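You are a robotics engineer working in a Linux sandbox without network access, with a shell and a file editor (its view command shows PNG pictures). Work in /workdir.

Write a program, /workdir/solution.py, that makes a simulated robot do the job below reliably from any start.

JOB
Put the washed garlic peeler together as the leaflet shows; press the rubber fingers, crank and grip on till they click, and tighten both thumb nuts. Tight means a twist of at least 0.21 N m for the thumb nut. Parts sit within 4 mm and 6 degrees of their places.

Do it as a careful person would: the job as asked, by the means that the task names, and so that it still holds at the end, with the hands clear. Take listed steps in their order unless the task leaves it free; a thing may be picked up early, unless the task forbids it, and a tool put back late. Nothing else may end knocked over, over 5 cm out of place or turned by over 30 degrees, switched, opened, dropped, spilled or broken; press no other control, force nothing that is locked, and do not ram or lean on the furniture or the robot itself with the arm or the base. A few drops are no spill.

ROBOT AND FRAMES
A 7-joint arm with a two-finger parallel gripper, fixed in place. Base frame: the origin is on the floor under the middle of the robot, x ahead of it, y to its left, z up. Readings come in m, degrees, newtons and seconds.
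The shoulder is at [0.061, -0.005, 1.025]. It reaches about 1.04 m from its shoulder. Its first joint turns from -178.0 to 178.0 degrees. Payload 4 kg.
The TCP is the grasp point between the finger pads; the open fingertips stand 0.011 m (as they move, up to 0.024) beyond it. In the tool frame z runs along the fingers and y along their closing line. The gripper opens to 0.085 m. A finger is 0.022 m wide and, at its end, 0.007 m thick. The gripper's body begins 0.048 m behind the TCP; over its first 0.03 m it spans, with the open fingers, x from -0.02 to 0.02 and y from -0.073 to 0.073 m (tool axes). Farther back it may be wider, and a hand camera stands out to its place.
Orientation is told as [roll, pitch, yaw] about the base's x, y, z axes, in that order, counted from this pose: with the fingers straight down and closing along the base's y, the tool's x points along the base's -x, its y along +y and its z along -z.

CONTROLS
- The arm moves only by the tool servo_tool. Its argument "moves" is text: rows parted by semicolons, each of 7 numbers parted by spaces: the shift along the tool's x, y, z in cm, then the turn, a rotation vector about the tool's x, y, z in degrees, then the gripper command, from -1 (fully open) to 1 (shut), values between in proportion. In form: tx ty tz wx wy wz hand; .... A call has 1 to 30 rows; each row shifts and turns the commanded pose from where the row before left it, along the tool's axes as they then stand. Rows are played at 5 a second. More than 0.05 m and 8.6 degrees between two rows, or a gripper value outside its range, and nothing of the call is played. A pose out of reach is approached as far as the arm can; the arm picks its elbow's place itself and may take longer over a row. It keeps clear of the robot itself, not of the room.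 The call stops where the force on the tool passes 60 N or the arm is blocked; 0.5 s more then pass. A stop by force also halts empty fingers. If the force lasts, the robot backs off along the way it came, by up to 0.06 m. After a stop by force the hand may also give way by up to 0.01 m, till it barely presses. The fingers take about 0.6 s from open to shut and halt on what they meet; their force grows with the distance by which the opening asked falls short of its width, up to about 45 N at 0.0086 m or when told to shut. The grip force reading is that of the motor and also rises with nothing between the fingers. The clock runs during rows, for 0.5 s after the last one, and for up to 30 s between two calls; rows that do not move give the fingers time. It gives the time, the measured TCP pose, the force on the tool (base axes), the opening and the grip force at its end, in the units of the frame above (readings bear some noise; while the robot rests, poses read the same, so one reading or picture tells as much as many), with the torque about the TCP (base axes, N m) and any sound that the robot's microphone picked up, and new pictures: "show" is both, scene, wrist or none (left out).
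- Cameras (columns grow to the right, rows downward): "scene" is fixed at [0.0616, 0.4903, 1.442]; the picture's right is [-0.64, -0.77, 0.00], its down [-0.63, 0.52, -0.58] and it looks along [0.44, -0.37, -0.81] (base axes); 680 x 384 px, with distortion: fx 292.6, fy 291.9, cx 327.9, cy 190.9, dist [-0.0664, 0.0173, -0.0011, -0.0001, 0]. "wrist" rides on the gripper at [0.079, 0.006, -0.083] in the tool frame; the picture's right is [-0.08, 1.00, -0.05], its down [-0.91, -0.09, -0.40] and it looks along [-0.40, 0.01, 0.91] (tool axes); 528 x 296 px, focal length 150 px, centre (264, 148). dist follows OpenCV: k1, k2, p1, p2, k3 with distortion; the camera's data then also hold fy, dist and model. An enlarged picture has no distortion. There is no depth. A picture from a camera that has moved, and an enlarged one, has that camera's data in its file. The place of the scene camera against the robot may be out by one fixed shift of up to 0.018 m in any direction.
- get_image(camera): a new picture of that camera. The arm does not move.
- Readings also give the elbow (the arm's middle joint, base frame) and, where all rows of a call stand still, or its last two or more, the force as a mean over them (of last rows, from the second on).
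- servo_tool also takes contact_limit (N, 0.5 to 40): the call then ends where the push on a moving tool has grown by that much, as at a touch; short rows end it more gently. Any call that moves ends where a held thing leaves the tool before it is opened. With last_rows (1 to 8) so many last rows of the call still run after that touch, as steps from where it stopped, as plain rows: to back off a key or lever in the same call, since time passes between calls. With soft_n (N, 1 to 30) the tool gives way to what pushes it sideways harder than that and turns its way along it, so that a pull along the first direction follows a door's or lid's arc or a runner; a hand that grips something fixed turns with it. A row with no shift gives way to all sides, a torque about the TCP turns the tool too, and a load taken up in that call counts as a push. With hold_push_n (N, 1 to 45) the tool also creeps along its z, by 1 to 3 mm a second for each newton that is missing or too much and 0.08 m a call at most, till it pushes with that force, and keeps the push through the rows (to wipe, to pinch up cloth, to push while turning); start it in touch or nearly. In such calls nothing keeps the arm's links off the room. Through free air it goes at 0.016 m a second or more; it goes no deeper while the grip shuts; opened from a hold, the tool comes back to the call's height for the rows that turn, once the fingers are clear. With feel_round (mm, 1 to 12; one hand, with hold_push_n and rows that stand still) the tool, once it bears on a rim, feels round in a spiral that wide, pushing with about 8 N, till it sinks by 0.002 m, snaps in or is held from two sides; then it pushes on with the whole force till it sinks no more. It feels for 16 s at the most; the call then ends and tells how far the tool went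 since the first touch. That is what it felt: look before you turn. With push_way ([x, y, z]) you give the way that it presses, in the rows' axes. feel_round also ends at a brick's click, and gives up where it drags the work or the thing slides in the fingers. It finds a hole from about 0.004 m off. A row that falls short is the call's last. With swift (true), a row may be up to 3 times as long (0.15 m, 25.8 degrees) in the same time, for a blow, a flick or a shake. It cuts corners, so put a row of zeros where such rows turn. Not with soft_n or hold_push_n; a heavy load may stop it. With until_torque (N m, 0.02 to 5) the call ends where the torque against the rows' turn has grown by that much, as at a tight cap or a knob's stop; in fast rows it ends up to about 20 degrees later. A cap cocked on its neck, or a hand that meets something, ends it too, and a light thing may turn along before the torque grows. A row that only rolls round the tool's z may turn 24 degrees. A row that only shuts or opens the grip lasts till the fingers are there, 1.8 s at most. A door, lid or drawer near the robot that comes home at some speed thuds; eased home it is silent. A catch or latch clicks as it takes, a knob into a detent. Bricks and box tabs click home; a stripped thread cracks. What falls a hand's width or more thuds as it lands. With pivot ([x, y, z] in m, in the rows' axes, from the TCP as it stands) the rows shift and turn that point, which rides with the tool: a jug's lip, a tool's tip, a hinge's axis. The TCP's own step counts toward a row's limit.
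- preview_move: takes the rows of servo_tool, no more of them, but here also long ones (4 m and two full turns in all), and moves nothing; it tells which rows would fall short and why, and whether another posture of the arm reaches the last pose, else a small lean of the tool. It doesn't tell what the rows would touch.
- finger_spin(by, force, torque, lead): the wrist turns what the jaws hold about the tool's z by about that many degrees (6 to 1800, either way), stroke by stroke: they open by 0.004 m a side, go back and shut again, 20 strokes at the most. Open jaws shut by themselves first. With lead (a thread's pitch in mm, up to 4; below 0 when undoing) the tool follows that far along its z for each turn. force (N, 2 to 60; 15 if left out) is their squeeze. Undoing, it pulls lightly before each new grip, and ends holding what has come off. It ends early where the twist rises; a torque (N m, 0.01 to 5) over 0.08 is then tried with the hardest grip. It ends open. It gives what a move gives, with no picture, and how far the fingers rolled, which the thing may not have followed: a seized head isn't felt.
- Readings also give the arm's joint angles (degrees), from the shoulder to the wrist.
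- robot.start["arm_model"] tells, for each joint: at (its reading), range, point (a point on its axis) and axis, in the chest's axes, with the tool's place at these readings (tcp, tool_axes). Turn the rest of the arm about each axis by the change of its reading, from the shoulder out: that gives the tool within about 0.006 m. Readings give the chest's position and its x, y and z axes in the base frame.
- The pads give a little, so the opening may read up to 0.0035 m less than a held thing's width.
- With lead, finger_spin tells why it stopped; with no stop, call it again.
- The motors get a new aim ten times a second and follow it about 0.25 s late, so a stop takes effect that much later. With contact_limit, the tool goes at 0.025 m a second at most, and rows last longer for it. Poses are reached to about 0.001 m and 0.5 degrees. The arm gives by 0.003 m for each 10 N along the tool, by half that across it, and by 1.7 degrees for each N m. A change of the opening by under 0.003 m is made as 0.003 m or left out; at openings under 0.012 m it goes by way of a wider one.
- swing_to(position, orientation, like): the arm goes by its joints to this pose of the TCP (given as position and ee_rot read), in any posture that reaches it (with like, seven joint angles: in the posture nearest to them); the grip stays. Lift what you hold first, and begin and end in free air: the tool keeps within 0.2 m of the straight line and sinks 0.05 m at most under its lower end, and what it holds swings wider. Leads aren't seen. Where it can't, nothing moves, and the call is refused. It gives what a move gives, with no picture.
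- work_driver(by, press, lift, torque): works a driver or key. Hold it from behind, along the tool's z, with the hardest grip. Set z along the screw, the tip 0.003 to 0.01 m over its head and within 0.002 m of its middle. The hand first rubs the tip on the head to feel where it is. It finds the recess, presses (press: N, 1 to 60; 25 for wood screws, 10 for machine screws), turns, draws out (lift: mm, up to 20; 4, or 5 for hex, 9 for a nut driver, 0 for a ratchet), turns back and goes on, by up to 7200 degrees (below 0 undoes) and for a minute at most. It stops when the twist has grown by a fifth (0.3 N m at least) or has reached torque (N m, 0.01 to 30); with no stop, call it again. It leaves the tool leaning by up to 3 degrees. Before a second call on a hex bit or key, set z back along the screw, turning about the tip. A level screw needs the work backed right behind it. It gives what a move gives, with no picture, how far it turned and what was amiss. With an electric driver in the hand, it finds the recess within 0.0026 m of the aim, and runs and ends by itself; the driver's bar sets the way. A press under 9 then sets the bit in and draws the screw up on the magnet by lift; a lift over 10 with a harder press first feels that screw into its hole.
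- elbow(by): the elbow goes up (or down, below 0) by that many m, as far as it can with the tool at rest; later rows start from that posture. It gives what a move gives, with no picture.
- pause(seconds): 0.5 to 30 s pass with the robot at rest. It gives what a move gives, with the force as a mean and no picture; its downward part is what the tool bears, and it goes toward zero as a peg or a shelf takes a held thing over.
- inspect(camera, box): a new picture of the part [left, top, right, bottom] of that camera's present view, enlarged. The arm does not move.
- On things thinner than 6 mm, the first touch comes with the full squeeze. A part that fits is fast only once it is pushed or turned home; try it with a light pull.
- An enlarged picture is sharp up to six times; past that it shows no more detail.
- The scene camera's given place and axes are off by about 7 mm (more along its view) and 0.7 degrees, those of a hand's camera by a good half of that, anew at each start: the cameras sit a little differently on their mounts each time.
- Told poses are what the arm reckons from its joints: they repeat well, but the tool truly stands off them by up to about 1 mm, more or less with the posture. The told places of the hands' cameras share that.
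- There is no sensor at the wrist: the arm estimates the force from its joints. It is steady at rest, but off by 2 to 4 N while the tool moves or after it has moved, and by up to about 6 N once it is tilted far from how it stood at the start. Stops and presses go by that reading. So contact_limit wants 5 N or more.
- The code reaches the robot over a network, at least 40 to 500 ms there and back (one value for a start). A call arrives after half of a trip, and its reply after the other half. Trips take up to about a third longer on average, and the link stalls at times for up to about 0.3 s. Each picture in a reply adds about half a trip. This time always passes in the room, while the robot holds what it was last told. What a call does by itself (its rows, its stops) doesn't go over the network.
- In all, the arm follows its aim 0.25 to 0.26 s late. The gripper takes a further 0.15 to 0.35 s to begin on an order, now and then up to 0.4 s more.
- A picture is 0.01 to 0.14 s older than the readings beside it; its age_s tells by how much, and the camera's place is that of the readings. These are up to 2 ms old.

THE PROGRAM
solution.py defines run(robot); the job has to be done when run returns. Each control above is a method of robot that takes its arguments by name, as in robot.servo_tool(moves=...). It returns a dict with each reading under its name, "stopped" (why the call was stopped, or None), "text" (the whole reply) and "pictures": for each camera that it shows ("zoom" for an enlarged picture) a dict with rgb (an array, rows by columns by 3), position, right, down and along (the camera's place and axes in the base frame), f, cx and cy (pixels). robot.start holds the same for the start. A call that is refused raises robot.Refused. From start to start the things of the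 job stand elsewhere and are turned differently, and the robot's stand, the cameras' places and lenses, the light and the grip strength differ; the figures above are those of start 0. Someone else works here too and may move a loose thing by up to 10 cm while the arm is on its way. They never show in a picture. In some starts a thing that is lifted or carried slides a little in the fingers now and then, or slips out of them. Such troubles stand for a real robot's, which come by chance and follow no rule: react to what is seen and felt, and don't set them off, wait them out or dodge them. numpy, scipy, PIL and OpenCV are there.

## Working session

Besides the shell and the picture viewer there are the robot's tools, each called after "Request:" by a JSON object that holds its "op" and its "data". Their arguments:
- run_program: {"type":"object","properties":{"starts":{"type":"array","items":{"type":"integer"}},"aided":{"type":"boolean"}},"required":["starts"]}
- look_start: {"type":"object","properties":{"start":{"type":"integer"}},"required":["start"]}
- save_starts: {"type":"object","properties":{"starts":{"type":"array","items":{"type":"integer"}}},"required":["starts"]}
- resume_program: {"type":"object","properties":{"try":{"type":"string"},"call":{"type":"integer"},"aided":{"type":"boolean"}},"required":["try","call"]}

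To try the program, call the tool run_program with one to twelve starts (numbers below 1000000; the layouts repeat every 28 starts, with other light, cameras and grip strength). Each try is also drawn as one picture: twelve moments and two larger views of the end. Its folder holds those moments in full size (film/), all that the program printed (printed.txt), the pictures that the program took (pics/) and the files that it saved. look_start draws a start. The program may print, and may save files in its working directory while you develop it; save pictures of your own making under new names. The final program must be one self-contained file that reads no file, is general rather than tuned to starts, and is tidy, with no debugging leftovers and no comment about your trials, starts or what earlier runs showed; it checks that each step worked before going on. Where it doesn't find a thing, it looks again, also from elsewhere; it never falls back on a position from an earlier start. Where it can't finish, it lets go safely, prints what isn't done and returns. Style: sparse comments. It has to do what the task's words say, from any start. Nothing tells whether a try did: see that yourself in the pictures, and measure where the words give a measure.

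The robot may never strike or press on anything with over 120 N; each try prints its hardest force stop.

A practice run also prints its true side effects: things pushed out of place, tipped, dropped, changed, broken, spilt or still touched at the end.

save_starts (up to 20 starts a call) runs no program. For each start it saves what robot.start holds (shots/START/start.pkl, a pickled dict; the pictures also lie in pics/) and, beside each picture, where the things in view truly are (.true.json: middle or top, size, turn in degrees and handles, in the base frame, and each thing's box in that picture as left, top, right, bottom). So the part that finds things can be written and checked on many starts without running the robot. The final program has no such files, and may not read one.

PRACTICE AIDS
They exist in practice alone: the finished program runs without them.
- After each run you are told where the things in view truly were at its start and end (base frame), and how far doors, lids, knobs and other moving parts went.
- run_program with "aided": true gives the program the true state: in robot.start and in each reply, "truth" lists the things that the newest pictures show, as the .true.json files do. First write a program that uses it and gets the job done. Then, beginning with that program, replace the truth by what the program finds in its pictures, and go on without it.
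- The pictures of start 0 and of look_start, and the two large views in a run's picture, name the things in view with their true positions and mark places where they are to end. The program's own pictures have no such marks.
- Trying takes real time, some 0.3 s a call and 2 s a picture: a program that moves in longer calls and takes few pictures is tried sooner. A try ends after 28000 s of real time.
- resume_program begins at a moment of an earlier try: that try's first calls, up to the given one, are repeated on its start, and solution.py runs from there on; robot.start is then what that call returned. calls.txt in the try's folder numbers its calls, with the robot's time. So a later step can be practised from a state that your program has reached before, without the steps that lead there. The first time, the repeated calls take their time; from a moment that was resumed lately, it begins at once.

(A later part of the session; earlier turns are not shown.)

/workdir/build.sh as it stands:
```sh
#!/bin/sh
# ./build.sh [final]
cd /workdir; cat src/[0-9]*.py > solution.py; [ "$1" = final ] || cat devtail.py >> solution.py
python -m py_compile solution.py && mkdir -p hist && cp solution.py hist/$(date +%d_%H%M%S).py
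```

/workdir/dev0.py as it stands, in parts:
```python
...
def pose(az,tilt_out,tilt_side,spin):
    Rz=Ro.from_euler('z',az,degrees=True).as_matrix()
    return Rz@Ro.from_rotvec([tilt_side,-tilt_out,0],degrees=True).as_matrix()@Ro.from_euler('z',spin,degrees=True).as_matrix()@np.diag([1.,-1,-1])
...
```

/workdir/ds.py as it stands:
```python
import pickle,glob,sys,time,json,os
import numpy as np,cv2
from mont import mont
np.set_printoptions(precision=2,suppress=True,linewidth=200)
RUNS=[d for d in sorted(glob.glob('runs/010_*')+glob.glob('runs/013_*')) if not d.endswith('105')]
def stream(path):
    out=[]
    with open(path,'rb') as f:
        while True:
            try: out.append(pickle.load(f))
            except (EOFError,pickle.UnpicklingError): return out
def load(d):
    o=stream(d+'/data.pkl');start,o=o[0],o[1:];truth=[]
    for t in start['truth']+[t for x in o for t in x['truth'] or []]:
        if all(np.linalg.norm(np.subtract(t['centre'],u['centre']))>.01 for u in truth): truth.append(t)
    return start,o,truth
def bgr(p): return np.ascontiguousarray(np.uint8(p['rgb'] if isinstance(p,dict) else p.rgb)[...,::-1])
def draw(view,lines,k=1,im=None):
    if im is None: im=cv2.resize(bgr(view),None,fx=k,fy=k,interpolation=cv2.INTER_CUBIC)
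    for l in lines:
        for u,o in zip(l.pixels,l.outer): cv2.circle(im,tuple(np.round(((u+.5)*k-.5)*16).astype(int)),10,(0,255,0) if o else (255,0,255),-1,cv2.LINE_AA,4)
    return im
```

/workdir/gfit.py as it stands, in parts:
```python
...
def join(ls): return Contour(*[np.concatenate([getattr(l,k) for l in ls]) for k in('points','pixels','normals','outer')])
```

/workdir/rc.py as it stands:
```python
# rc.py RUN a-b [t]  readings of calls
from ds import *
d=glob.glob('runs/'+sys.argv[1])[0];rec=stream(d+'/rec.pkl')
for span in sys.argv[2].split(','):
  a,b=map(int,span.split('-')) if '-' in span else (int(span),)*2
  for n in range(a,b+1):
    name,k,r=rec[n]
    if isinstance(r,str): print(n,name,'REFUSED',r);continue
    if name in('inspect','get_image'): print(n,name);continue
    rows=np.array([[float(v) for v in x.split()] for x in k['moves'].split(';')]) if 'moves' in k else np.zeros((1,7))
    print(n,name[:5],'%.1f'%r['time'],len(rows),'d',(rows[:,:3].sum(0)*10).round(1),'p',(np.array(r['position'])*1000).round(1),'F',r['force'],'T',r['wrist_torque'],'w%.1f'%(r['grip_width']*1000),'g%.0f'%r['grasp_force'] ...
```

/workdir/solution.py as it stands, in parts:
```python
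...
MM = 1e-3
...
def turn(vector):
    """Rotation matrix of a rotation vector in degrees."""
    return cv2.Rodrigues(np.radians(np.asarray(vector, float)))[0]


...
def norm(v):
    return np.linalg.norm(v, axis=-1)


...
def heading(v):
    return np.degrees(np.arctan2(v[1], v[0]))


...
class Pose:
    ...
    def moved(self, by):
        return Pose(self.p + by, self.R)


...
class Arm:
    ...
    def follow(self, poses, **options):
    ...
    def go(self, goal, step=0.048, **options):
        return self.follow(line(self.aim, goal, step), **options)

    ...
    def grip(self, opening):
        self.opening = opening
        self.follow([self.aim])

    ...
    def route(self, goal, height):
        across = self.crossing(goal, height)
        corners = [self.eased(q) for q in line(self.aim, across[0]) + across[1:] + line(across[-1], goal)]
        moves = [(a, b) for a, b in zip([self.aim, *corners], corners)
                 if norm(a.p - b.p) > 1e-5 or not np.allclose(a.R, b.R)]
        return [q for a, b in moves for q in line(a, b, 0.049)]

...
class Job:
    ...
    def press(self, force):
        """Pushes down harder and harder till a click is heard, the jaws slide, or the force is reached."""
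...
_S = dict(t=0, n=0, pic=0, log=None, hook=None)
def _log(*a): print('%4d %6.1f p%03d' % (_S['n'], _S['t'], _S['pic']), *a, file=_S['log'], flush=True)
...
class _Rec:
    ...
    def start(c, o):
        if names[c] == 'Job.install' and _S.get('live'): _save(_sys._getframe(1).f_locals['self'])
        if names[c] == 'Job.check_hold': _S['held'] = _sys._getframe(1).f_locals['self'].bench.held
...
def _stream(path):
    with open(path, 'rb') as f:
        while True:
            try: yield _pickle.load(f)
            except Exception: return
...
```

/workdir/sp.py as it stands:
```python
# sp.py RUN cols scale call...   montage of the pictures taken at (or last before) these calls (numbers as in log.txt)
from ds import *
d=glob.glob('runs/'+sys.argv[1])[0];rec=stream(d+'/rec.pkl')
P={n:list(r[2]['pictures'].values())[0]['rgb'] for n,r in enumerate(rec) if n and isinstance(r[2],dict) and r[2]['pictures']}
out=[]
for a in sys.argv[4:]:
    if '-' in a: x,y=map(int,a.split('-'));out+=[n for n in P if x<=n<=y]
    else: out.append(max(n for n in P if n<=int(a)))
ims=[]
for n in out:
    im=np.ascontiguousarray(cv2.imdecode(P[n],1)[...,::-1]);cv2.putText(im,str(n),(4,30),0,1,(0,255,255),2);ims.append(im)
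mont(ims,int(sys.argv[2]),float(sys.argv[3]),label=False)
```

```bash
cd /workdir && sed -i "s|rec=stream(d+'/rec.pkl')|rec=[c for c in stream(d+'/rec.pkl') if isinstance(c,dict) or not isinstance(c[2],str)]|" sp.py rc.py && grep "fetch\|set_down\|TROUBLE\|swing\|out of reach" runs/016_start150/log.txt | sed 's/moved.*width//; s/F \[.*approached as far as the arm can//' | cut -c1-200 | head -40; grep -c swing_to runs/016*/log.txt | tr '\n' ' '; grep -B3 -A3 REFUSED runs/016_start143/log.txt | cut -c1-200
```

```text
  37   53.1 p022 fetch pan  16.1/16.7 j [  84   66  -62   76   58   71 -103]
  55   77.9 p028 fetch collar  19.6/20.4 j [105  78 -76  56  72  86 -23]
  73  104.6 p034 fetch rotor  11.2/11.1 j [  79   51  -72  111   56   63 -114]
  93  128.1 p041 fetch finger  13.3/14.9 j [ 63  75 -74  65  70  83 -50]
  99  138.8 p042 set_down finger[-76 526 757] tilt90 s0.92 att [-1. -0.  0. 95.] err [ 72  76 -85  83  77  88  46]
 100  145.5 p042    > servo_tool {} z829.5 : row 27 (row 27: the arm would meet the robot's body; short by 0.0 m and 4.0 degrees)
 100  145.5 p042 TROUBLE the arm was stopped on its way: out of reach
 101  146.7 p042    > servo_tool {} z871.8 : row 3 (row 3: the arm would meet the robot's body; short by 0.008 m and 0.0 degrees)
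 110  161.4 p045 fetch finger  13.3/14.9 j [103  70 -52  80  82  97  29]
 116  173.1 p046 set_down finger[-76 511 764] tilt0 s0.96 att [-43. -18.   0. -67.] err [ 105   60  -47   99   86   88 -151]
 123  181.7 p048 fetch finger  12.9/14.9 j [ 72  67 -70  86  64  74 -90]
 145  209.6 p054 fetch finger  13.3/14.9 j [ 43  60 -75 119  69  64 -68]
 151  218.1 p055 set_down finger[-76 496 757] tilt90 s0.68 att [ -0.  -0.   0. -66.] err [  75   58  -59   90   54   64 -107]
 158  227.8 p057 fetch finger  13.3/14.9 j [ 107   67  -48  100   91   95 -158]
 164  238.2 p058 set_down finger[-76 511 764] tilt0 s0.63 att [-36.  11.   0.  73.] err [102  69 -52  65  69 103  25]
 171  249.6 p060 fetch finger  13.3/14.9 j [ 80  55 -47  86  44  59 -93]
 195  278.3 p066 fetch finger  13.3/14.9 j [ 107   70  -22   70   85   80 -137]
 201  288.2 p067 set_down finger[-76 526 764] tilt0 s0.88 att [ 25.  13.   0. -63.] err [ 70  70 -59  60  29  82 -75]
 208  296.4 p069 fetch finger  13.3/14.9 j [ 79  57 -49  83  46  62 -92]
 228  329.7 p074    > servo_tool {} z829.2 : row 28 (row 28: the arm would meet the robot's body; short by 0.001 m and 7.0 degrees)
 228  329.7 p074 TROUBLE the arm was stopped on its way: out of reach
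 238  344.0 p077 fetch finger  13.3/14.9 j [106  66 -55 102  61  98  -9]
 239  349.1 p077    > servo_tool {} z814.7 : row 22 (row 22: the arm would meet the robot's body; short by 0.021 m and 0.0 degrees)
 239  349.1 p077 TROUBLE the arm was stopped on its way: out of reach
 241  351.5 p077    > servo_tool {} z816.4 : row 2 (row 2: the arm would meet the robot's body; short by 0.007 m and 0.0 degrees)
 241  351.5 p077 TROUBLE the arm was stopped on its way: out of reach
 243  354.0 p077    > servo_tool {} z815.0 : row 2 (row 2: the arm would meet the robot's body; short by 0.005 m and 0.0 degrees)
 243  354.0 p077 TROUBLE the arm was stopped on its way: out of reach
 245  356.3 p077    > servo_tool {} z818.0 : row 2 (row 2: the arm would meet the robot's body; short by 0.008 m and 0.0 degrees)
 245  356.3 p077 TROUBLE the arm was stopped on its way: out of reach
 247  358.5 p077    > servo_tool {} z814.6 : row 2 (row 2: the arm would meet the robot's body; short by 0.005 m and 0.0 degrees)
 247  358.5 p077 TROUBLE the arm was stopped on its way: out of reach
 249  360.8 p077    > servo_tool {} z815.4 : row 2 (row 2: the arm would meet the robot's body; short by 0.006 m and 0.0 degrees)
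 249  360.8 p077 TROUBLE the arm was stopped on its way: out of reach
 249  360.8 p077 TROUBLE the arm was stopped on its way: out of reach
 251  363.1 p077    > servo_tool {} z816.2 : row 2 (row 2: the arm would meet the robot's body; short by 0.007 m and 0.0 degrees)
 251  363.1 p077 TROUBLE the arm was stopped on its way: out of reach
 253  365.3 p077    > servo_tool {} z818.5 : row 2 (row 2: the arm would meet the robot's body; short by 0.008 m and 0.0 degrees)
 253  365.3 p077 TROUBLE the arm was stopped on its way: out of reach
 253  365.3 p077 TROUBLE the arm was stopped on its way: out of reach
runs/016_start141/log.txt:0 runs/016_start142/log.txt:0 runs/016_start143/log.txt:3 runs/016_start145/log.txt:0 runs/016_start146/log.txt:0 runs/016_start147/log.txt:0 runs/016_start148/log.txt:0 runs/016_start149/log.txt:0 runs/016_start150/log.txt:0 runs/016_start151/log.txt:0 runs/016_start152/log.txt:0 runs/016_start153/log.txt:0  132  193.9 p050 check_hold finger change [0. 0. 0.] [ 0.  -0.1  0. ] score 0.81 w 13.6
 136  199.8 p050 set_down finger[452 214 747] tilt0 s0.81 att [ 50. -15.   0.  74.] err [ 21  58  41 109 102 -90 -12]
 136  199.8 p050 grasp cost 2.5 att [ 0.  0.  0. 46.] w15 r0.45
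 137  204.9 p050 REFUSED swing_to it found no way there; nothing moved
 138  206.4 p050 REFUSED swing_to it found no way there; nothing moved
 140  232.7 p050    > swing_to {'position': [0.5342369104468152, 0.25826217835730303, 1.0933505383840294], 'orientation': [0, 0, -151.4279637337561], 'like': [28.572036266243877, 25, 0, 65, 0, 90, 0]}
 142  235.2 p051 examine finger[452 214 748] tilt0 s0.97
 146  240.0 p052 check_hold finger change [-0.4 -0.   0.1] [ 0. -1.  0.] score 0.76 w 13.2
```

Request:
{"op": "resume_program", "data": {"try": "016_start143", "call": 281, "aided": true}}

```text
start 143: the program ran to its end; ended at 492 s after 65 calls; force stops 0; side effects: none; picture: runs/019_start143/film.png
truly, at the start (base frame, m): peeler base middle [0.518, 0.358, 0.788], turned -30.0 degrees; skin pan middle [0.365, 0.515, 0.744], turned -63.0 degrees; thrust collar middle [0.108, 0.403, 0.74], turned -98.0 degrees; rotor middle [0.726, 0.182, 0.784], turned -53.0 degrees; peeler drum middle [0.326, 0.35, 0.769], turned 77.0 degrees; peeler lid middle [0.621, -0.026, 0.745], turned 125.0 degrees; brass bush middle [0.589, 0.43, 0.742], turned -51.0 degrees; feed stopper middle [0.535, 0.173, 0.745], turned 50.0 degrees; rubber finger middle [0.337, 0.155, 0.741], turned 150.0 degrees; rubber finger middle [0.162, 0.453, 0.741], turned 143.0 degrees; rubber finger middle [0.373, 0.141, 0.741], turned 159.0 degrees; rubber finger middle [0.252, 0.519, 0.741], turned -156.0 degrees; rubber finger middle [0.469, 0.166, 0.741], turned -105.0 degrees; rubber finger middle [0.424, 0.199, 0.741], turned 145.0 degrees; thumb nut middle [0.367, 0.266, 0.74], turned 61.0 degrees; thumb nut middle [0.382, 0.725, 0.74], turned 155.0 degrees
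truly, at the end (base frame, m): peeler base middle [0.518, 0.358, 0.788], turned -30.0 degrees; skin pan middle [0.519, 0.359, 0.757], turned 177.0 degrees; rotor middle [0.519, 0.358, 0.819], turned -60.0 degrees; peeler drum middle [0.326, 0.35, 0.769], turned 77.0 degrees; peeler lid middle [0.621, -0.026, 0.745], turned 125.0 degrees; brass bush middle [0.589, 0.43, 0.742], turned -51.0 degrees; feed stopper middle [0.535, 0.173, 0.745], turned 50.0 degrees; rubber finger middle [0.501, 0.328, 0.787], turned -5.0 degrees; rubber finger middle [0.162, 0.453, 0.741], turned 143.0 degrees; rubber finger middle [0.501, 0.389, 0.789], turned 17.0 degrees; rubber finger middle [0.483, 0.358, 0.787], turned -106.0 degrees; rubber finger middle [0.536, 0.389, 0.787], turned -173.0 degrees; rubber finger middle [0.554, 0.359, 0.787], turned 103.0 degrees; thumb nut middle [0.367, 0.266, 0.74], turned 61.0 degrees; thumb nut middle [0.382, 0.725, 0.74], turned 155.0 degrees; crank grip middle [0.921, 0.2, 0.746], turned 39.0 degrees
```

```bash
cd /workdir; cat runs/019_start143/log.txt | cut -c1-230
```

```text
   0    0.0 p000 start [501.2 327.  842.7] [-0.6  0.2 -0.2]  [('rotor', [0.518, 0.358, 0.819], -59.0, 0, [0.769, 0.869]), ('finger', [0.501, 0.327, 0.787], -3.0, 0, [0.773, 0.801])]
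   4  431.5 p000 null [500.2 325.7 823.7] [-3.1 -2.3  4.3]  [('rotor', [0.518, 0.356, 0.82], -59.0, 4, [0.765, 0.874]), ('finger', [0.501, 0.326, 0.786], -3.0, 4, [0.771, 0.8])]
   5  432.9 p000 null [500.2 325.5 823.1] [-2.9 -2.6  6.9]  [('rotor', [0.517, 0.355, 0.82], -59.0, 5, [0.764, 0.875]), ('finger', [0.501, 0.326, 0.785], -3.0, 4, [0.77, 0.8])]
   6  434.2 p000 null [500.2 325.3 822.9] [-3.3 -3.1 11.5]  [('rotor', [0.517, 0.355, 0.82], -59.0, 5, [0.764, 0.875]), ('finger', [0.501, 0.326, 0.785], -3.0, 5, [0.77, 0.8])]
   7  435.6 p000 null [500.1 325.2 822.7] [-3.2 -2.9 16. ]  [('rotor', [0.517, 0.355, 0.82], -59.0, 5, [0.764, 0.876]), ('finger', [0.501, 0.326, 0.785], -3.0, 5, [0.77, 0.799])]
   8  437.0 p000 null [499.9 324.9 822.5] [-3.3 -1.8 20.3]  [('rotor', [0.517, 0.355, 0.82], -58.0, 5, [0.763, 0.876]), ('finger', [0.501, 0.326, 0.785], -3.0, 5, [0.77, 0.799])]
   9  438.3 p000 null [499.9 324.9 822.4] [-4.7 -3.1 25.4]  [('rotor', [0.517, 0.355, 0.82], -58.0, 5, [0.763, 0.876]), ('finger', [0.501, 0.326, 0.784], -3.0, 5, [0.77, 0.799])]
  10  439.9 p000 null [499.7 324.8 822.2] [-3.9 -2.2 27.4]  [('rotor', [0.517, 0.355, 0.82], -58.0, 6, [0.763, 0.876]), ('finger', [0.501, 0.326, 0.784], -3.0, 5, [0.769, 0.799])]
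  11  441.3 p000 null [499.6 324.7 822.1] [-4.4 -2.7 31.8]  [('rotor', [0.517, 0.354, 0.82], -58.0, 6, [0.763, 0.877]), ('finger', [0.501, 0.326, 0.784], -3.0, 6, [0.769, 0.799])]
  12  442.8 p000 null [499.4 324.7 822. ] [-3.9 -3.5 36.2]  [('rotor', [0.517, 0.354, 0.82], -58.0, 6, [0.763, 0.877]), ('finger', [0.501, 0.326, 0.784], -3.0, 6, [0.769, 0.799])]
  13  444.4 p000 null [499.3 324.5 821.9] [-4.4 -2.8 40.8]  [('rotor', [0.517, 0.354, 0.82], -58.0, 6, [0.763, 0.877]), ('finger', [0.501, 0.326, 0.784], -3.0, 6, [0.769, 0.799])]
  14  445.9 p000 null [499.2 324.4 821.8] [-4.8 -3.4 45.3]  [('rotor', [0.517, 0.354, 0.82], -58.0, 6, [0.762, 0.877]), ('finger', [0.501, 0.326, 0.784], -3.0, 6, [0.769, 0.799])]
  15  448.7 p000 released [500.4 326.9 823.8] [-1.7 -0.1 -1. ]  [('rotor', [0.517, 0.357, 0.82], -59.0, 3, [0.766, 0.873]), ('finger', [0.501, 0.327, 0.786], -4.0, 3, [0.771, 0.8])]
  17  452.2 p000 wiggle [501.  327.6 823. ] [-2.9 -0.3  2.9]  [('rotor', [0.517, 0.355, 0.82], -59.0, 5, [0.764, 0.875]), ('finger', [0.501, 0.327, 0.785], -4.0, 4, [0.77, 0.8])]
  19  455.6 p000 wiggle [500.9 327.6 822.8] [-2.8 -1.3  7.7]  [('rotor', [0.517, 0.355, 0.82], -60.0, 5, [0.764, 0.875]), ('finger', [0.501, 0.327, 0.785], -4.0, 5, [0.77, 0.8])]
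  21  459.1 p000 wiggle [500.9 327.5 822.6] [-3.9 -3.1 13.3]  [('rotor', [0.517, 0.355, 0.82], -59.0, 5, [0.764, 0.875]), ('finger', [0.501, 0.327, 0.785], -4.0, 5, [0.77, 0.8])]
  23  462.7 p000 wiggle [500.8 327.4 822.5] [-3.2 -3.5 18. ]  [('rotor', [0.517, 0.355, 0.82], -59.0, 5, [0.764, 0.876]), ('finger', [0.501, 0.327, 0.785], -4.0, 5, [0.77, 0.799])]
  25  466.4 p000 wiggle [500.9 327.3 822.6] [-3.4 -2.5 20.9]  [('rotor', [0.517, 0.355, 0.82], -59.0, 5, [0.764, 0.876]), ('finger', [0.501, 0.327, 0.785], -4.0, 5, [0.77, 0.799])]
  27  469.8 p000 wiggle [500.7 327.2 822.4] [-2.2 -3.2 25.1]  [('rotor', [0.517, 0.355, 0.82], -59.0, 5, [0.763, 0.876]), ('finger', [0.501, 0.327, 0.784], -4.0, 5, [0.769, 0.799])]
  29  473.2 p000 wiggle [500.6 327.1 822.2] [-3.  -2.8 29. ]  [('rotor', [0.517, 0.355, 0.82], -59.0, 6, [0.763, 0.877]), ('finger', [0.501, 0.327, 0.784], -4.0, 6, [0.769, 0.799])]
  31  476.7 p000 wiggle [500.7 326.9 822.1] [-4.1 -2.4 33.8]  [('rotor', [0.517, 0.354, 0.82], -59.0, 6, [0.763, 0.877]), ('finger', [0.501, 0.327, 0.784], -4.0, 6, [0.769, 0.799])]
  33  480.3 p000 wiggle [500.7 326.9 822.1] [-4.4 -2.5 38.1]  [('rotor', [0.517, 0.354, 0.82], -59.0, 6, [0.763, 0.877]), ('finger', [0.501, 0.327, 0.784], -4.0, 6, [0.769, 0.799])]
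  35  484.0 p000 wiggle [500.6 326.9 822. ] [-4.3 -2.7 42.3]  [('rotor', [0.517, 0.354, 0.82], -59.0, 6, [0.762, 0.877]), ('finger', [0.501, 0.327, 0.784], -4.0, 6, [0.769, 0.799])]
  37  487.6 p000 wiggle [500.4 326.8 821.9] [-4.4 -2.6 46.4]  [('rotor', [0.516, 0.354, 0.82], -59.0, 6, [0.762, 0.877]), ('finger', [0.501, 0.327, 0.784], -4.0, 6, [0.769, 0.799])]
  38  490.4 p000 released [501.  327.5 823.4] [-1.8  0.   0.1]  [('rotor', [0.517, 0.355, 0.82], -60.0, 4, [0.765, 0.875]), ('finger', [0.501, 0.327, 0.785], -5.0, 4, [0.77, 0.8])]
  39  491.6 p000 end [501.6 326.9 853.2] [-0.8  0.  -1. ]  [('rotor', [0.519, 0.358, 0.819], -60.0, 0, [0.769, 0.869]), ('finger', [0.501, 0.328, 0.787], -5.0, 0, [0.773, 0.801])]
```

```bash
cd /workdir && cat > exp5.py <<'E'


def experiment(robot):
    first = next(_stream('/workdir/runs/016_start143/rec.pkl'))
    robot.start = dict(first, **{k: v for k, v in robot.start.items() if k not in ('pictures', 'arm_model')})
    arm = Arm(robot); arm.opening = .024; R = arm.pose.R
    def truth(tag, every=False):
        r = robot.r.get_image(camera='wrist')
        _log(tag, arm.pose.p / MM, arm.force, 'w%.1f' % (arm.width / MM), arm.sounds, [(t['name'][-6:], t['centre'], t['tilt']) for t in r['truth'] if t['name'] == 'rotor' or 'finger' in t['name'] and norm(np.array(t['centre'][:2]) - tool.p[:2]) < .015 + every * .1])
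    tool = Pose(np.array([0.5006, 0.3275, 0.8062]), R)
    truth('start', True)
    arm.go(tool, .004); arm.grip(0); truth('gripped')
    for k in range(3): arm.go(arm.aim.moved(Z * .003)); truth('pull')
    arm.go(tool, .002); way = np.zeros(3); f0 = arm.force.copy()
    while arm.force[2] < 54 and 'snap' not in arm.sounds and way[2] > -.05:
        step = np.r_[(arm.force - f0)[:2] / 3 * MM, -4 * MM]; way += step
        arm.go(arm.aim.moved(step), 1.6 * MM); truth('press')
    arm.go(arm.aim.moved(-way), 4 * MM); truth('released'); arm.grip(.024)
    arm.go(arm.aim.moved(Z * .11)); truth('end', True)
    tool = Pose(np.array([0.5006, 0.3887, 0.8072]), turn(Z * -120) @ R)
    arm.follow(arm.route(tool.moved(Z * .11), 0)); arm.go(tool, .004, contact_limit=8); arm.grip(0); truth('gripped')
    for k in range(3): arm.go(arm.aim.moved(Z * .003)); truth('pull')
    arm.go(tool, .002); arm.grip(.024); arm.go(arm.aim.moved(Z * .11)); truth('end', True)
E
./build.sh; cat exp5.py >> solution.py
```

```text
(no output)
```

Request:
{"op": "resume_program", "data": {"try": "016_start143", "call": 281, "aided": true}}

```text
start 143: the program ran to its end; ended at 488 s after 57 calls; force stops 0; side effects: none; picture: runs/020_start143/film.png
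truly, at the start (base frame, m): peeler base middle [0.518, 0.358, 0.788], turned -30.0 degrees; skin pan middle [0.365, 0.515, 0.744], turned -63.0 degrees; thrust collar middle [0.108, 0.403, 0.74], turned -98.0 degrees; rotor middle [0.726, 0.182, 0.784], turned -53.0 degrees; peeler drum middle [0.326, 0.35, 0.769], turned 77.0 degrees; peeler lid middle [0.621, -0.026, 0.745], turned 125.0 degrees; brass bush middle [0.589, 0.43, 0.742], turned -51.0 degrees; feed stopper middle [0.535, 0.173, 0.745], turned 50.0 degrees; rubber finger middle [0.337, 0.155, 0.741], turned 150.0 degrees; rubber finger middle [0.162, 0.453, 0.741], turned 143.0 degrees; rubber finger middle [0.373, 0.141, 0.741], turned 159.0 degrees; rubber finger middle [0.252, 0.519, 0.741], turned -156.0 degrees; rubber finger middle [0.469, 0.166, 0.741], turned -105.0 degrees; rubber finger middle [0.424, 0.199, 0.741], turned 145.0 degrees; thumb nut middle [0.367, 0.266, 0.74], turned 61.0 degrees; thumb nut middle [0.382, 0.725, 0.74], turned 155.0 degrees
truly, at the end (base frame, m): peeler base middle [0.518, 0.358, 0.788], turned -30.0 degrees; skin pan middle [0.519, 0.359, 0.757], turned 177.0 degrees; rotor middle [0.519, 0.358, 0.819], turned -59.0 degrees; peeler drum middle [0.326, 0.35, 0.769], turned 77.0 degrees; peeler lid middle [0.621, -0.026, 0.745], turned 125.0 degrees; brass bush middle [0.589, 0.43, 0.742], turned -51.0 degrees; feed stopper middle [0.535, 0.173, 0.745], turned 50.0 degrees; rubber finger middle [0.502, 0.327, 0.787], turned -3.0 degrees; rubber finger middle [0.162, 0.453, 0.741], turned 143.0 degrees; rubber finger middle [0.5, 0.388, 0.789], turned 28.0 degrees; rubber finger middle [0.483, 0.357, 0.787], turned -105.0 degrees; rubber finger middle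 [0.536, 0.389, 0.787], turned -172.0 degrees; rubber finger middle [0.554, 0.359, 0.787], turned 104.0 degrees; thumb nut middle [0.367, 0.266, 0.74], turned 61.0 degrees; thumb nut middle [0.382, 0.725, 0.74], turned 155.0 degrees; crank middle [0.856, -0.003, 0.743], turned -162.0 degrees
```

```bash
cd /workdir; cat runs/020_start143/log.txt | sed "s/'finger'/f/g;s/'rotor'/r/;s/0\.\([0-9][0-9][0-9]\?\)/\1/g" | cut -c18-260
```

```text
start [501.2 327.  842.7] [-0.6  0.2 -0.2] w22.4  [(r, [518, 358, 819], 0), (f, [501, 327, 787], 0), (f, [0.5, 389, 789], 0), (f, [483, 357, 787], 0), (f, [535, 39, 787], 0), (f, [554, 359, 787], 0)]
gripped [500.5 327.2 806.7] [-0.1  0.6  0.7] w14.9  [(r, [518, 358, 819], 0), (f, [501, 327, 787], 0)]
pull [500.4 327.1 809. ] [-0.9  0.5 -2.6] w14.9  [(r, [518, 358, 822], 0), (f, [501, 327, 79], 0)]
pull [500.2 327.3 812.1] [-1.9  0.4 -2.4] w14.9  [(r, [518, 358, 825], 0), (f, [501, 327, 792], 0)]
pull [500.4 327.1 815. ] [-1.  -0.5 -1.8] w14.9  [(r, [518, 358, 828], 0), (f, [501, 327, 796], 0)]
press [500.5 327.2 806.4] [-2.1 -1.6  7.2] w14.9  [(r, [518, 358, 819], 1), (f, [501, 327, 787], 1)]
press [500.7 326.5 804.8] [-1.2 -2.1  9.7] w14.9  [(r, [517, 355, 82], 4), (f, [501, 326, 785], 4)]
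press [500.9 326.3 804.4] [-1.6 -2.3 14.7] w14.4  [(r, [517, 355, 82], 5), (f, [501, 326, 785], 5)]
press [500.9 326.3 804.1] [-3.  -2.2 20.8] w14.4  [(r, [517, 355, 82], 5), (f, [501, 326, 785], 5)]
press [500.9 326.2 803.9] [-3.4 -2.5 25.4] w14.4  [(r, [517, 355, 82], 5), (f, [501, 326, 784], 5)]
press [500.8 325.7 803.5] [-2.2 -1.8 30.4] w14.4  [(r, [517, 354, 82], 6), (f, [502, 326, 784], 6)]
press [501.4 325.7 802.9] [-2.  -2.1 34.5] w14.4  [(r, [517, 354, 82], 6), (f, [502, 326, 784], 6)]
press [501.5 325.5 802.4] [-1.  -1.6 38.5] w14.4  [(r, [517, 354, 82], 6), (f, [502, 326, 784], 6)]
press [501.8 325.5 794.9] [ 1.6  0.  36.6] w14.4  [(r, [517, 354, 82], 6), (f, [502, 326, 784], 6)]
press [501.7 325.5 794.7] [-0.3 -0.8 38.7] w14.4  [(r, [517, 354, 82], 6), (f, [502, 326, 784], 6)]
press [501.7 325.4 794.5] [-2.7 -2.8 45.7] w14.4  [(r, [517, 354, 82], 6), (f, [502, 326, 784], 6)]
press [501.5 325.2 794.4] [-3.1 -1.7 51.6] w14.4  [(r, [516, 354, 82], 6), (f, [502, 326, 784], 6)]
press [501.5 325.2 794.3] [-3.5 -2.2 57.8] w14.4  [(r, [516, 354, 82], 6), (f, [502, 326, 784], 6)]
released [501.6 326.1 806.3] [-0.4 -4.  -3.8] w14.4  [(r, [518, 356, 829], 3), (f, [502, 326, 796], 3)]
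end [501.5 328.1 918.1] [-1.8 -0.2 -0.9] w23.6  [(r, [518, 358, 819], 0), (f, [502, 326, 787], 0), (f, [499, 388, 789], 0), (f, [483, 356, 787], 0), (f, [534, 39, 787], 0), (f, [554, 36, 787], 0)]
gripped [500.8 388.1 808.3] [-1.7  0.2 -1.6] w14.4  [(r, [519, 359, 819], 0), (f, [0.5, 389, 789], 0)]
pull [500.7 388.3 811.6] [-0.4  0.1 -1.2] w14.4  [(r, [519, 358, 819], 0), (f, [0.5, 389, 792], 0)]
pull [500.8 388.1 814.5] [-0.2  0.6 -1.1] w14.4  [(r, [519, 358, 819], 0), (f, [0.5, 389, 795], 0)]
pull [501.4 388.6 817.6] [-0.3  1.1 -0.4] w14.4  [(r, [519, 358, 819], 0), (f, [501, 389, 798], 0)]
end [500.6 388.2 917.4] [ 0.2 -0.1 -0.7] w24.0  [(r, [519, 358, 819], 0), (f, [502, 327, 787], 0), (f, [0.5, 388, 789], 0), (f, [483, 357, 787], 0), (f, [536, 389, 787], 0), (f, [554, 359, 787], 0)]
```

```bash
cd /workdir
grep "insert finger\|snap\|lower" runs/016_start143/log.txt | sed -n 8,19p | cut -c1-110; cat > exp5.py <<'E'


def experiment(robot):
    rec = [c for c in _stream('/workdir/runs/016_start143/rec.pkl') if isinstance(c, dict) or not isinstance(c[2], str)]
    n0 = min(range(1, len(rec)), key=lambda n: abs(rec[n][2].get('time', 0) - robot.start['time']))
    for n in range(n0 + 1, 282):
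        name, k, _ = rec[n]
        if name == 'inspect': continue
        r = getattr(robot.r, name)(**k); _S['n'] = n; p = np.array(r['position'])
        if norm(p[:2] - [.518, .358]) < .06:
            t = robot.r.get_image(camera='wrist')['truth']
            _log(p / MM, r['force'], 'w%.1f' % (r['grip_width'] / MM), r.get('heard') or '', ' '.join('%s%d:%d/%d' % (u['name'][1], round(heading(np.array(u['centre']) - [.518, .358, 0]) / 60) % 6, u['centre'][2] * 1000, u['tilt']) for u in t if (u['name'] == 'rotor' or 'finger' in u['name']) and norm(np.array(u['centre'][:2]) - [.518, .358]) < .06))
E
./build.sh; cat exp5.py >> solution.py
```

```text
 158  255.5 p054    > servo_tool {} z803.9 F [-2.5, -2.2, 18.7] w14.4 heard: snap
 162  259.5 p055 insert finger short -0.2 att [ 1. -1.  0. 41.] cpu 13 ======
 191  307.7 p063 lower err [0.4 0.6 1.3] [ 0.1 -0.1 -0.3] F [-2.3  0.6  2.5]
 199  316.8 p063    > servo_tool {} z803.3 F [-1.3, 1.4, 30.1] w15.2 heard: snap
 203  321.2 p064 insert finger short -0.2 att [ 1.  0.  0. 96.] cpu 15 ======
 231  368.4 p072 lower err [0.4 0.7 0.9] [0.2 0.2 0.1] F [-1.2 -0.1  4.5]
 238  376.0 p072    > servo_tool {} z802.9 F [-7.6, -0.1, 31.8] w14.9 heard: snap
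 242  380.2 p073 insert finger short -0.6 att [  0.   0.   0. 123.] cpu 17 ======
 271  427.8 p081 lower err [0.4 0.3 0.8] [ 0.2 -0.1 -0. ] F [-2.  -0.5  3.6]
 297  459.1 p082 insert finger short -0.7 att [  -1.    1.    0. -142.] cpu 20 ======
 325  509.6 p090 lower err [-0.3  0.   0.8] [-0.2 -0.   0.4] F [-0.8  1.6  1.9]
 330  515.0 p090    > servo_tool {} z802.9 F [-1.2, -0.1, 20.1] w14.9 heard: snap
```

Request:
{"op": "resume_program", "data": {"try": "016_start143", "call": 190, "aided": true}}

```text
start 143: the program ran to its end; ended at 422 s after 79 calls; force stops 0; side effects: peeler finger2 was dropped, not set down; picture: runs/021_start143/film.png
truly, at the start (base frame, m): peeler base middle [0.518, 0.358, 0.788], turned -30.0 degrees; skin pan middle [0.365, 0.515, 0.744], turned -63.0 degrees; thrust collar middle [0.108, 0.403, 0.74], turned -98.0 degrees; rotor middle [0.726, 0.182, 0.784], turned -53.0 degrees; peeler drum middle [0.326, 0.35, 0.769], turned 77.0 degrees; peeler lid middle [0.621, -0.026, 0.745], turned 125.0 degrees; brass bush middle [0.589, 0.43, 0.742], turned -51.0 degrees; feed stopper middle [0.535, 0.173, 0.745], turned 50.0 degrees; rubber finger middle [0.337, 0.155, 0.741], turned 150.0 degrees; rubber finger middle [0.162, 0.453, 0.741], turned 143.0 degrees; rubber finger middle [0.373, 0.141, 0.741], turned 159.0 degrees; rubber finger middle [0.252, 0.519, 0.741], turned -156.0 degrees; rubber finger middle [0.469, 0.166, 0.741], turned -105.0 degrees; rubber finger middle [0.424, 0.199, 0.741], turned 145.0 degrees; thumb nut middle [0.367, 0.266, 0.74], turned 61.0 degrees; thumb nut middle [0.382, 0.725, 0.74], turned 155.0 degrees
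truly, at the end (base frame, m): peeler base middle [0.518, 0.358, 0.788], turned -30.0 degrees; skin pan middle [0.518, 0.359, 0.757], turned 177.0 degrees; rotor middle [0.518, 0.357, 0.819], turned -55.0 degrees; peeler drum middle [0.326, 0.35, 0.769], turned 77.0 degrees; peeler lid middle [0.622, -0.029, 0.745], turned 127.0 degrees; brass bush middle [0.589, 0.43, 0.742], turned -51.0 degrees; feed stopper middle [0.535, 0.173, 0.745], turned 50.0 degrees; rubber finger middle [0.337, 0.155, 0.741], turned 150.0 degrees; rubber finger middle [0.162, 0.453, 0.741], turned 143.0 degrees; rubber finger middle [0.428, 0.195, 0.748], turned 148.0 degrees; rubber finger middle [0.252, 0.519, 0.741], turned -156.0 degrees; rubber finger middle [0.533, 0.39, 0.787], turned -168.0 degrees; rubber finger middle [0.554, 0.361, 0.787], turned 108.0 degrees; thumb nut middle [0.367, 0.266, 0.74], turned 61.0 degrees; thumb nut middle [0.382, 0.725, 0.74], turned 155.0 degrees; crank middle [0.856, -0.003, 0.743], turned -162.0 degrees
```

```bash
cd /workdir; cat runs/021_start143/log.txt | cut -c1-5,18-200
```

```text
 184 [497.7 387.1 837.9] [-0.8, 0.0, -0.6] w13.6  o4:819/0 u2:819/1 u1:787/0 u0:787/0
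```

```bash
cd /workdir && wc -l src/* devtail.py build.sh && cat build.sh && cat src/00_head* src/40_arm*
```

```text
  104 src/00_head.py
  117 src/10_solids.py
  120 src/20_parts.py
  206 src/30_view.py
  155 src/40_arm.py
  139 src/50_eyes.py
  164 src/55_find.py
  158 src/60_bench.py
  137 src/70_plan.py
  362 src/80_job.py
   93 devtail.py
    4 build.sh
 1759 total
#!/bin/sh
# ./build.sh [final]
cd /workdir; cat src/[0-9]*.py > solution.py; [ "$1" = final ] || cat devtail.py >> solution.py
python -m py_compile solution.py && mkdir -p hist && cp solution.py hist/$(date +%d_%H%M%S).py
"""Puts the garlic peeler together with a wrist camera and a two-finger gripper."""
from copy import copy
from dataclasses import dataclass, replace
from functools import cache
from itertools import product

import cv2
import numpy as np
from scipy import ndimage
from scipy.spatial import cKDTree
from scipy.spatial.transform import Rotation

X, Y, Z = np.eye(3)
MM = 1e-3


class Trouble(Exception):
    """A step didn't go as it should."""


def turn(vector):
    """Rotation matrix of a rotation vector in degrees."""
    return cv2.Rodrigues(np.radians(np.asarray(vector, float)))[0]


def turn_of(matrix):
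    return Rotation.from_matrix(matrix).as_rotvec(degrees=True)


def norm(v):
    return np.linalg.norm(v, axis=-1)


def unit(v):
    return v / np.maximum(norm(v), 1e-12)[..., None]


def cross(a, b):
    (ax, ay, az), (bx, by, bz) = np.transpose(a), np.transpose(b)
    return np.array([ay * bz - az * by, az * bx - ax * bz, ax * by - ay * bx]).T


def heading(v):
    return np.degrees(np.arctan2(v[1], v[0]))


def level(angle):
    a = np.radians(angle)
    return np.stack([np.cos(a), np.sin(a), np.zeros_like(a)], -1)


def wrap(angle, period=360):
    return (angle + period / 2) % period - period / 2


def between(a, b):
    return np.degrees(np.arctan2(norm(cross(a, b)), np.sum(a * b, -1)))


def aligning(a, b):
    """The shortest rotation that takes direction a to direction b."""
    axis = cross(a, b)
    return turn(unit(axis if norm(axis) > 1e-9 else cross(a, [0.6, 0.8, 0.1])) * between(a, b))


@dataclass(frozen=True, eq=False)
class Pose:
    p: np.ndarray
    R: np.ndarray

    def __matmul__(self, other):
        if isinstance(other, Pose):
            return Pose(self.p + self.R @ other.p, self.R @ other.R)
        return np.asarray(other) @ self.R.T + self.p

    @property
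    def inv(self):
        return Pose(-self.R.T @ self.p, self.R.T)

    @property
    def axis(self):
        return self.R[:, 2]

    @property
    def yaw(self):
        return heading(self.R[:, 0])

    @property
    def tilt(self):
        return between(self.axis, Z)

    def moved(self, by):
        return Pose(self.p + by, self.R)


def upright(p, yaw=0.0):
    return Pose(np.asarray(p, float), turn(Z * yaw))


def about(point, yaw):
    """The motion that turns things round the vertical through a point."""
    return upright(point, yaw) @ upright(-point)


# ---------------------------------------------------------------- the arm

WIDEST = 85 * MM
SHORTEST, MOST_BENT = 0.29, 101


def fingertip(width):
    """How far the fingertips stand beyond the TCP at this opening."""
    half = width / MM / 2
    return (np.sqrt(57.15 ** 2 - (half - 4.9) ** 2) - 31.85 + 0.018 * half) * MM


def pointing_down(yaw):
    return turn(Z * yaw) @ np.diag([1.0, -1.0, -1.0])


def blend(a, b, share):
    return Pose(a.p + (b.p - a.p) * share, a.R @ turn(turn_of(a.R.T @ b.R) * share))


def line(a, b, step=0.048):
    count = int(max(norm(b.p - a.p) / step, norm(turn_of(a.R.T @ b.R)) / 8.5)) + 1
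    return [blend(a, b, (k + 1) / count) for k in range(count)]


class Arm:
    def __init__(self, robot):
        self.robot, self.sounds = robot, ""
        model, start = robot.start["arm_model"], robot.start
        chest = Pose(np.array(start["chest position"]), np.array(start["chest axes"]).T)
        joints, tcp = chest @ model["point"], chest @ model["tcp"]
        self.shoulder = np.r_[joints[0, :2], joints[1, 2]]
        self.upper, self.fore, self.hand = norm(np.diff([joints[1], joints[3], joints[5], tcp], axis=0))
        self.longest = self.upper + self.fore - 5 * MM
        self.read(start)
        self.aim, self.opening = self.pose, WIDEST
        self.first_pose = Pose(tcp, Rotation.from_matrix(chest.R @ np.array(model["tool_axes"]).T).as_matrix())

    def read(self, reply):
        rotation = Rotation.from_euler("xyz", reply["ee_rot"], degrees=True).as_matrix()
        self.pose = Pose(np.array(reply["position"]), rotation @ pointing_down(180))
        self.width, self.joints = reply["grip_width"], reply["joint angles"]
        self.force = np.array(reply["force"])
        self.sounds += str(reply.get("heard", ""))
        return reply["stopped"] or ("out of reach" in reply["text"] and "out of reach")

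    def command(self, control, **arguments):
        """Runs a control that moves the tool by itself; tells why it stopped, if it did."""
        stop = self.read(getattr(self.robot, control)(**arguments))
        self.aim = self.pose
        return stop

    def rows(self, poses):
        grip = np.clip(1 - 2 * self.opening / WIDEST, -1, 1)
        steps = [a.inv @ b for a, b in zip([self.aim, *poses], poses)]
        return "; ".join(" ".join(f"{v:.4f}" for v in [*s.p * 100, *turn_of(s.R), grip]) for s in steps)

    def follow(self, poses, **options):
        for first in range(0, len(poses), 30):
            part = poses[first:first + 30]
            stop = self.command("servo_tool", moves=self.rows(part), **options)
            if stop:
                return stop
            if norm(self.pose.p - part[-1].p) < 1.5 * MM:
                self.aim = blend(part[-1], self.pose, 0.3)
        return None

    def go(self, goal, step=0.048, **options):
        return self.follow(line(self.aim, goal, step), **options)

    def feel_to(self, goal, force=8, careful=0.0):
        """Goes till it touches: slowly over the first, careful stretch and over the last few millimetres."""
        length = norm(goal.p - self.aim.p) + 1e-9
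        first = blend(self.aim, goal, min(1, careful / length))
        last = blend(self.aim, goal, min(1, max(careful, length - 5 * MM) / length))
        poses = line(self.aim, first, 2 * MM) + line(first, last, 5 * MM) + line(last, goal, 2 * MM)
        return self.follow(poses, contact_limit=force)

    def grip(self, opening):
        self.opening = opening
        self.follow([self.aim])

    def bearing(self, point):
        return heading(point - self.shoulder)

    def wrist(self, pose):
        return pose.p - pose.axis * self.hand - self.shoulder

    def posture(self, pose):
        """With the elbow up: the span from shoulder to wrist, and the wrist's bend and roll."""
        wrist = self.wrist(pose)
        span, side = norm(wrist), unit(cross(Z, wrist))
        corner = np.arccos(np.clip((span ** 2 + self.fore ** 2 - self.upper ** 2) / (2 * span * self.fore), -1, 1))
        forearm = turn(side * np.degrees(corner)) @ unit(wrist)
        return span, between(forearm, pose.axis), abs(heading([pose.axis @ cross(side, forearm), pose.axis @ side]))

    def strain(self, pose):
        """Below 1 where the arm holds the pose clear of its joints' limits."""
        span, bend, roll = self.posture(pose)
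        awkward = min(0.7, max((35 - bend) / 35, (roll - 70) / 70))
        return max(0, awkward, (span - self.longest + 0.055) / 0.055, (SHORTEST + 0.045 - span) / 0.045,
                   (bend - MOST_BENT + 15) / 15, (0.26 - norm(self.wrist(pose)[:2])) / 0.08)

    def eased(self, pose):
        """The pose, leant as far as the arm needs to reach it."""
        outward = cross(level(self.bearing(pose.p)), Z) * np.sign(norm(self.wrist(pose)) - SHORTEST)
        for angle in range(60):
            leant = Pose(pose.p, turn(outward * angle) @ pose.R)
            span, bend, _ = self.posture(leant)
            if SHORTEST < span < self.longest and bend < MOST_BENT:
                break
        return leant

    def attitude(self, pose):
        """The tool's lean and its spin, both counted from the arm's own bearing."""
        axes = turn(-Z * self.bearing(pose.p)) @ pose.R
        lean = aligning(-Z, axes[:, 2])
        return np.r_[turn_of(lean), heading((lean.T @ axes)[:, 0])]

    def crossing(self, goal, height):
        """Poses from above the tool to above the goal, with the last joint kept off its stops."""
        first, last = self.attitude(self.aim), self.attitude(goal)
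        first[3] = self.joints[6] + wrap(first[3] - self.joints[6])
        a, b = (np.r_[q.p[:2], max(q.p[2], height)] - self.shoulder for q in (self.aim, goal))
        swing = norm(last - first + [0, 0, 0, wrap(heading(b) - heading(a))])
        poses = []
        for t in np.linspace(0, 1, int(max(norm(b - a) / 0.042, swing / 7.5)) + 2):
            p, attitude = a + (b - a) * t, first + (last - first) * t
            p[:2] *= max(1, min(0.32, norm(a[:2]) * (1 - t) + norm(b[:2]) * t) / norm(p[:2]))
            axes = turn(Z * heading(p)) @ turn(attitude[:3]) @ pointing_down(attitude[3])
            poses.append(Pose(p + self.shoulder, axes))
        return poses

    def route(self, goal, height):
        across = self.crossing(goal, height)
        corners = [self.eased(q) for q in line(self.aim, across[0]) + across[1:] + line(across[-1], goal)]
        moves = [(a, b) for a, b in zip([self.aim, *corners], corners)
                 if norm(a.p - b.p) > 1e-5 or not np.allclose(a.R, b.R)]
        return [q for a, b in moves for q in line(a, b, 0.049)]

    def untangle(self, bearing, height):
        """Swings into the plain elbow-up posture if the arm has left it."""
        for radius in 0.5, 0.45, 0.54:
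            _, pitch, twist, _, roll, bend, _ = self.joints
            if pitch > -15 and abs(twist) < 110 and abs(roll) < 130 and bend > 0:
                return
            home = Pose(np.r_[(self.shoulder + level(bearing) * radius)[:2], height], pointing_down(bearing))
            self.follow(self.route(home, height))
            try:
                self.command("swing_to", position=home.p.tolist(), orientation=[0, 0, float(wrap(bearing + 180))],
                             like=[float(bearing), 25, 0, 65, 0, 90, 0])
            except self.robot.Refused:
                continue
```

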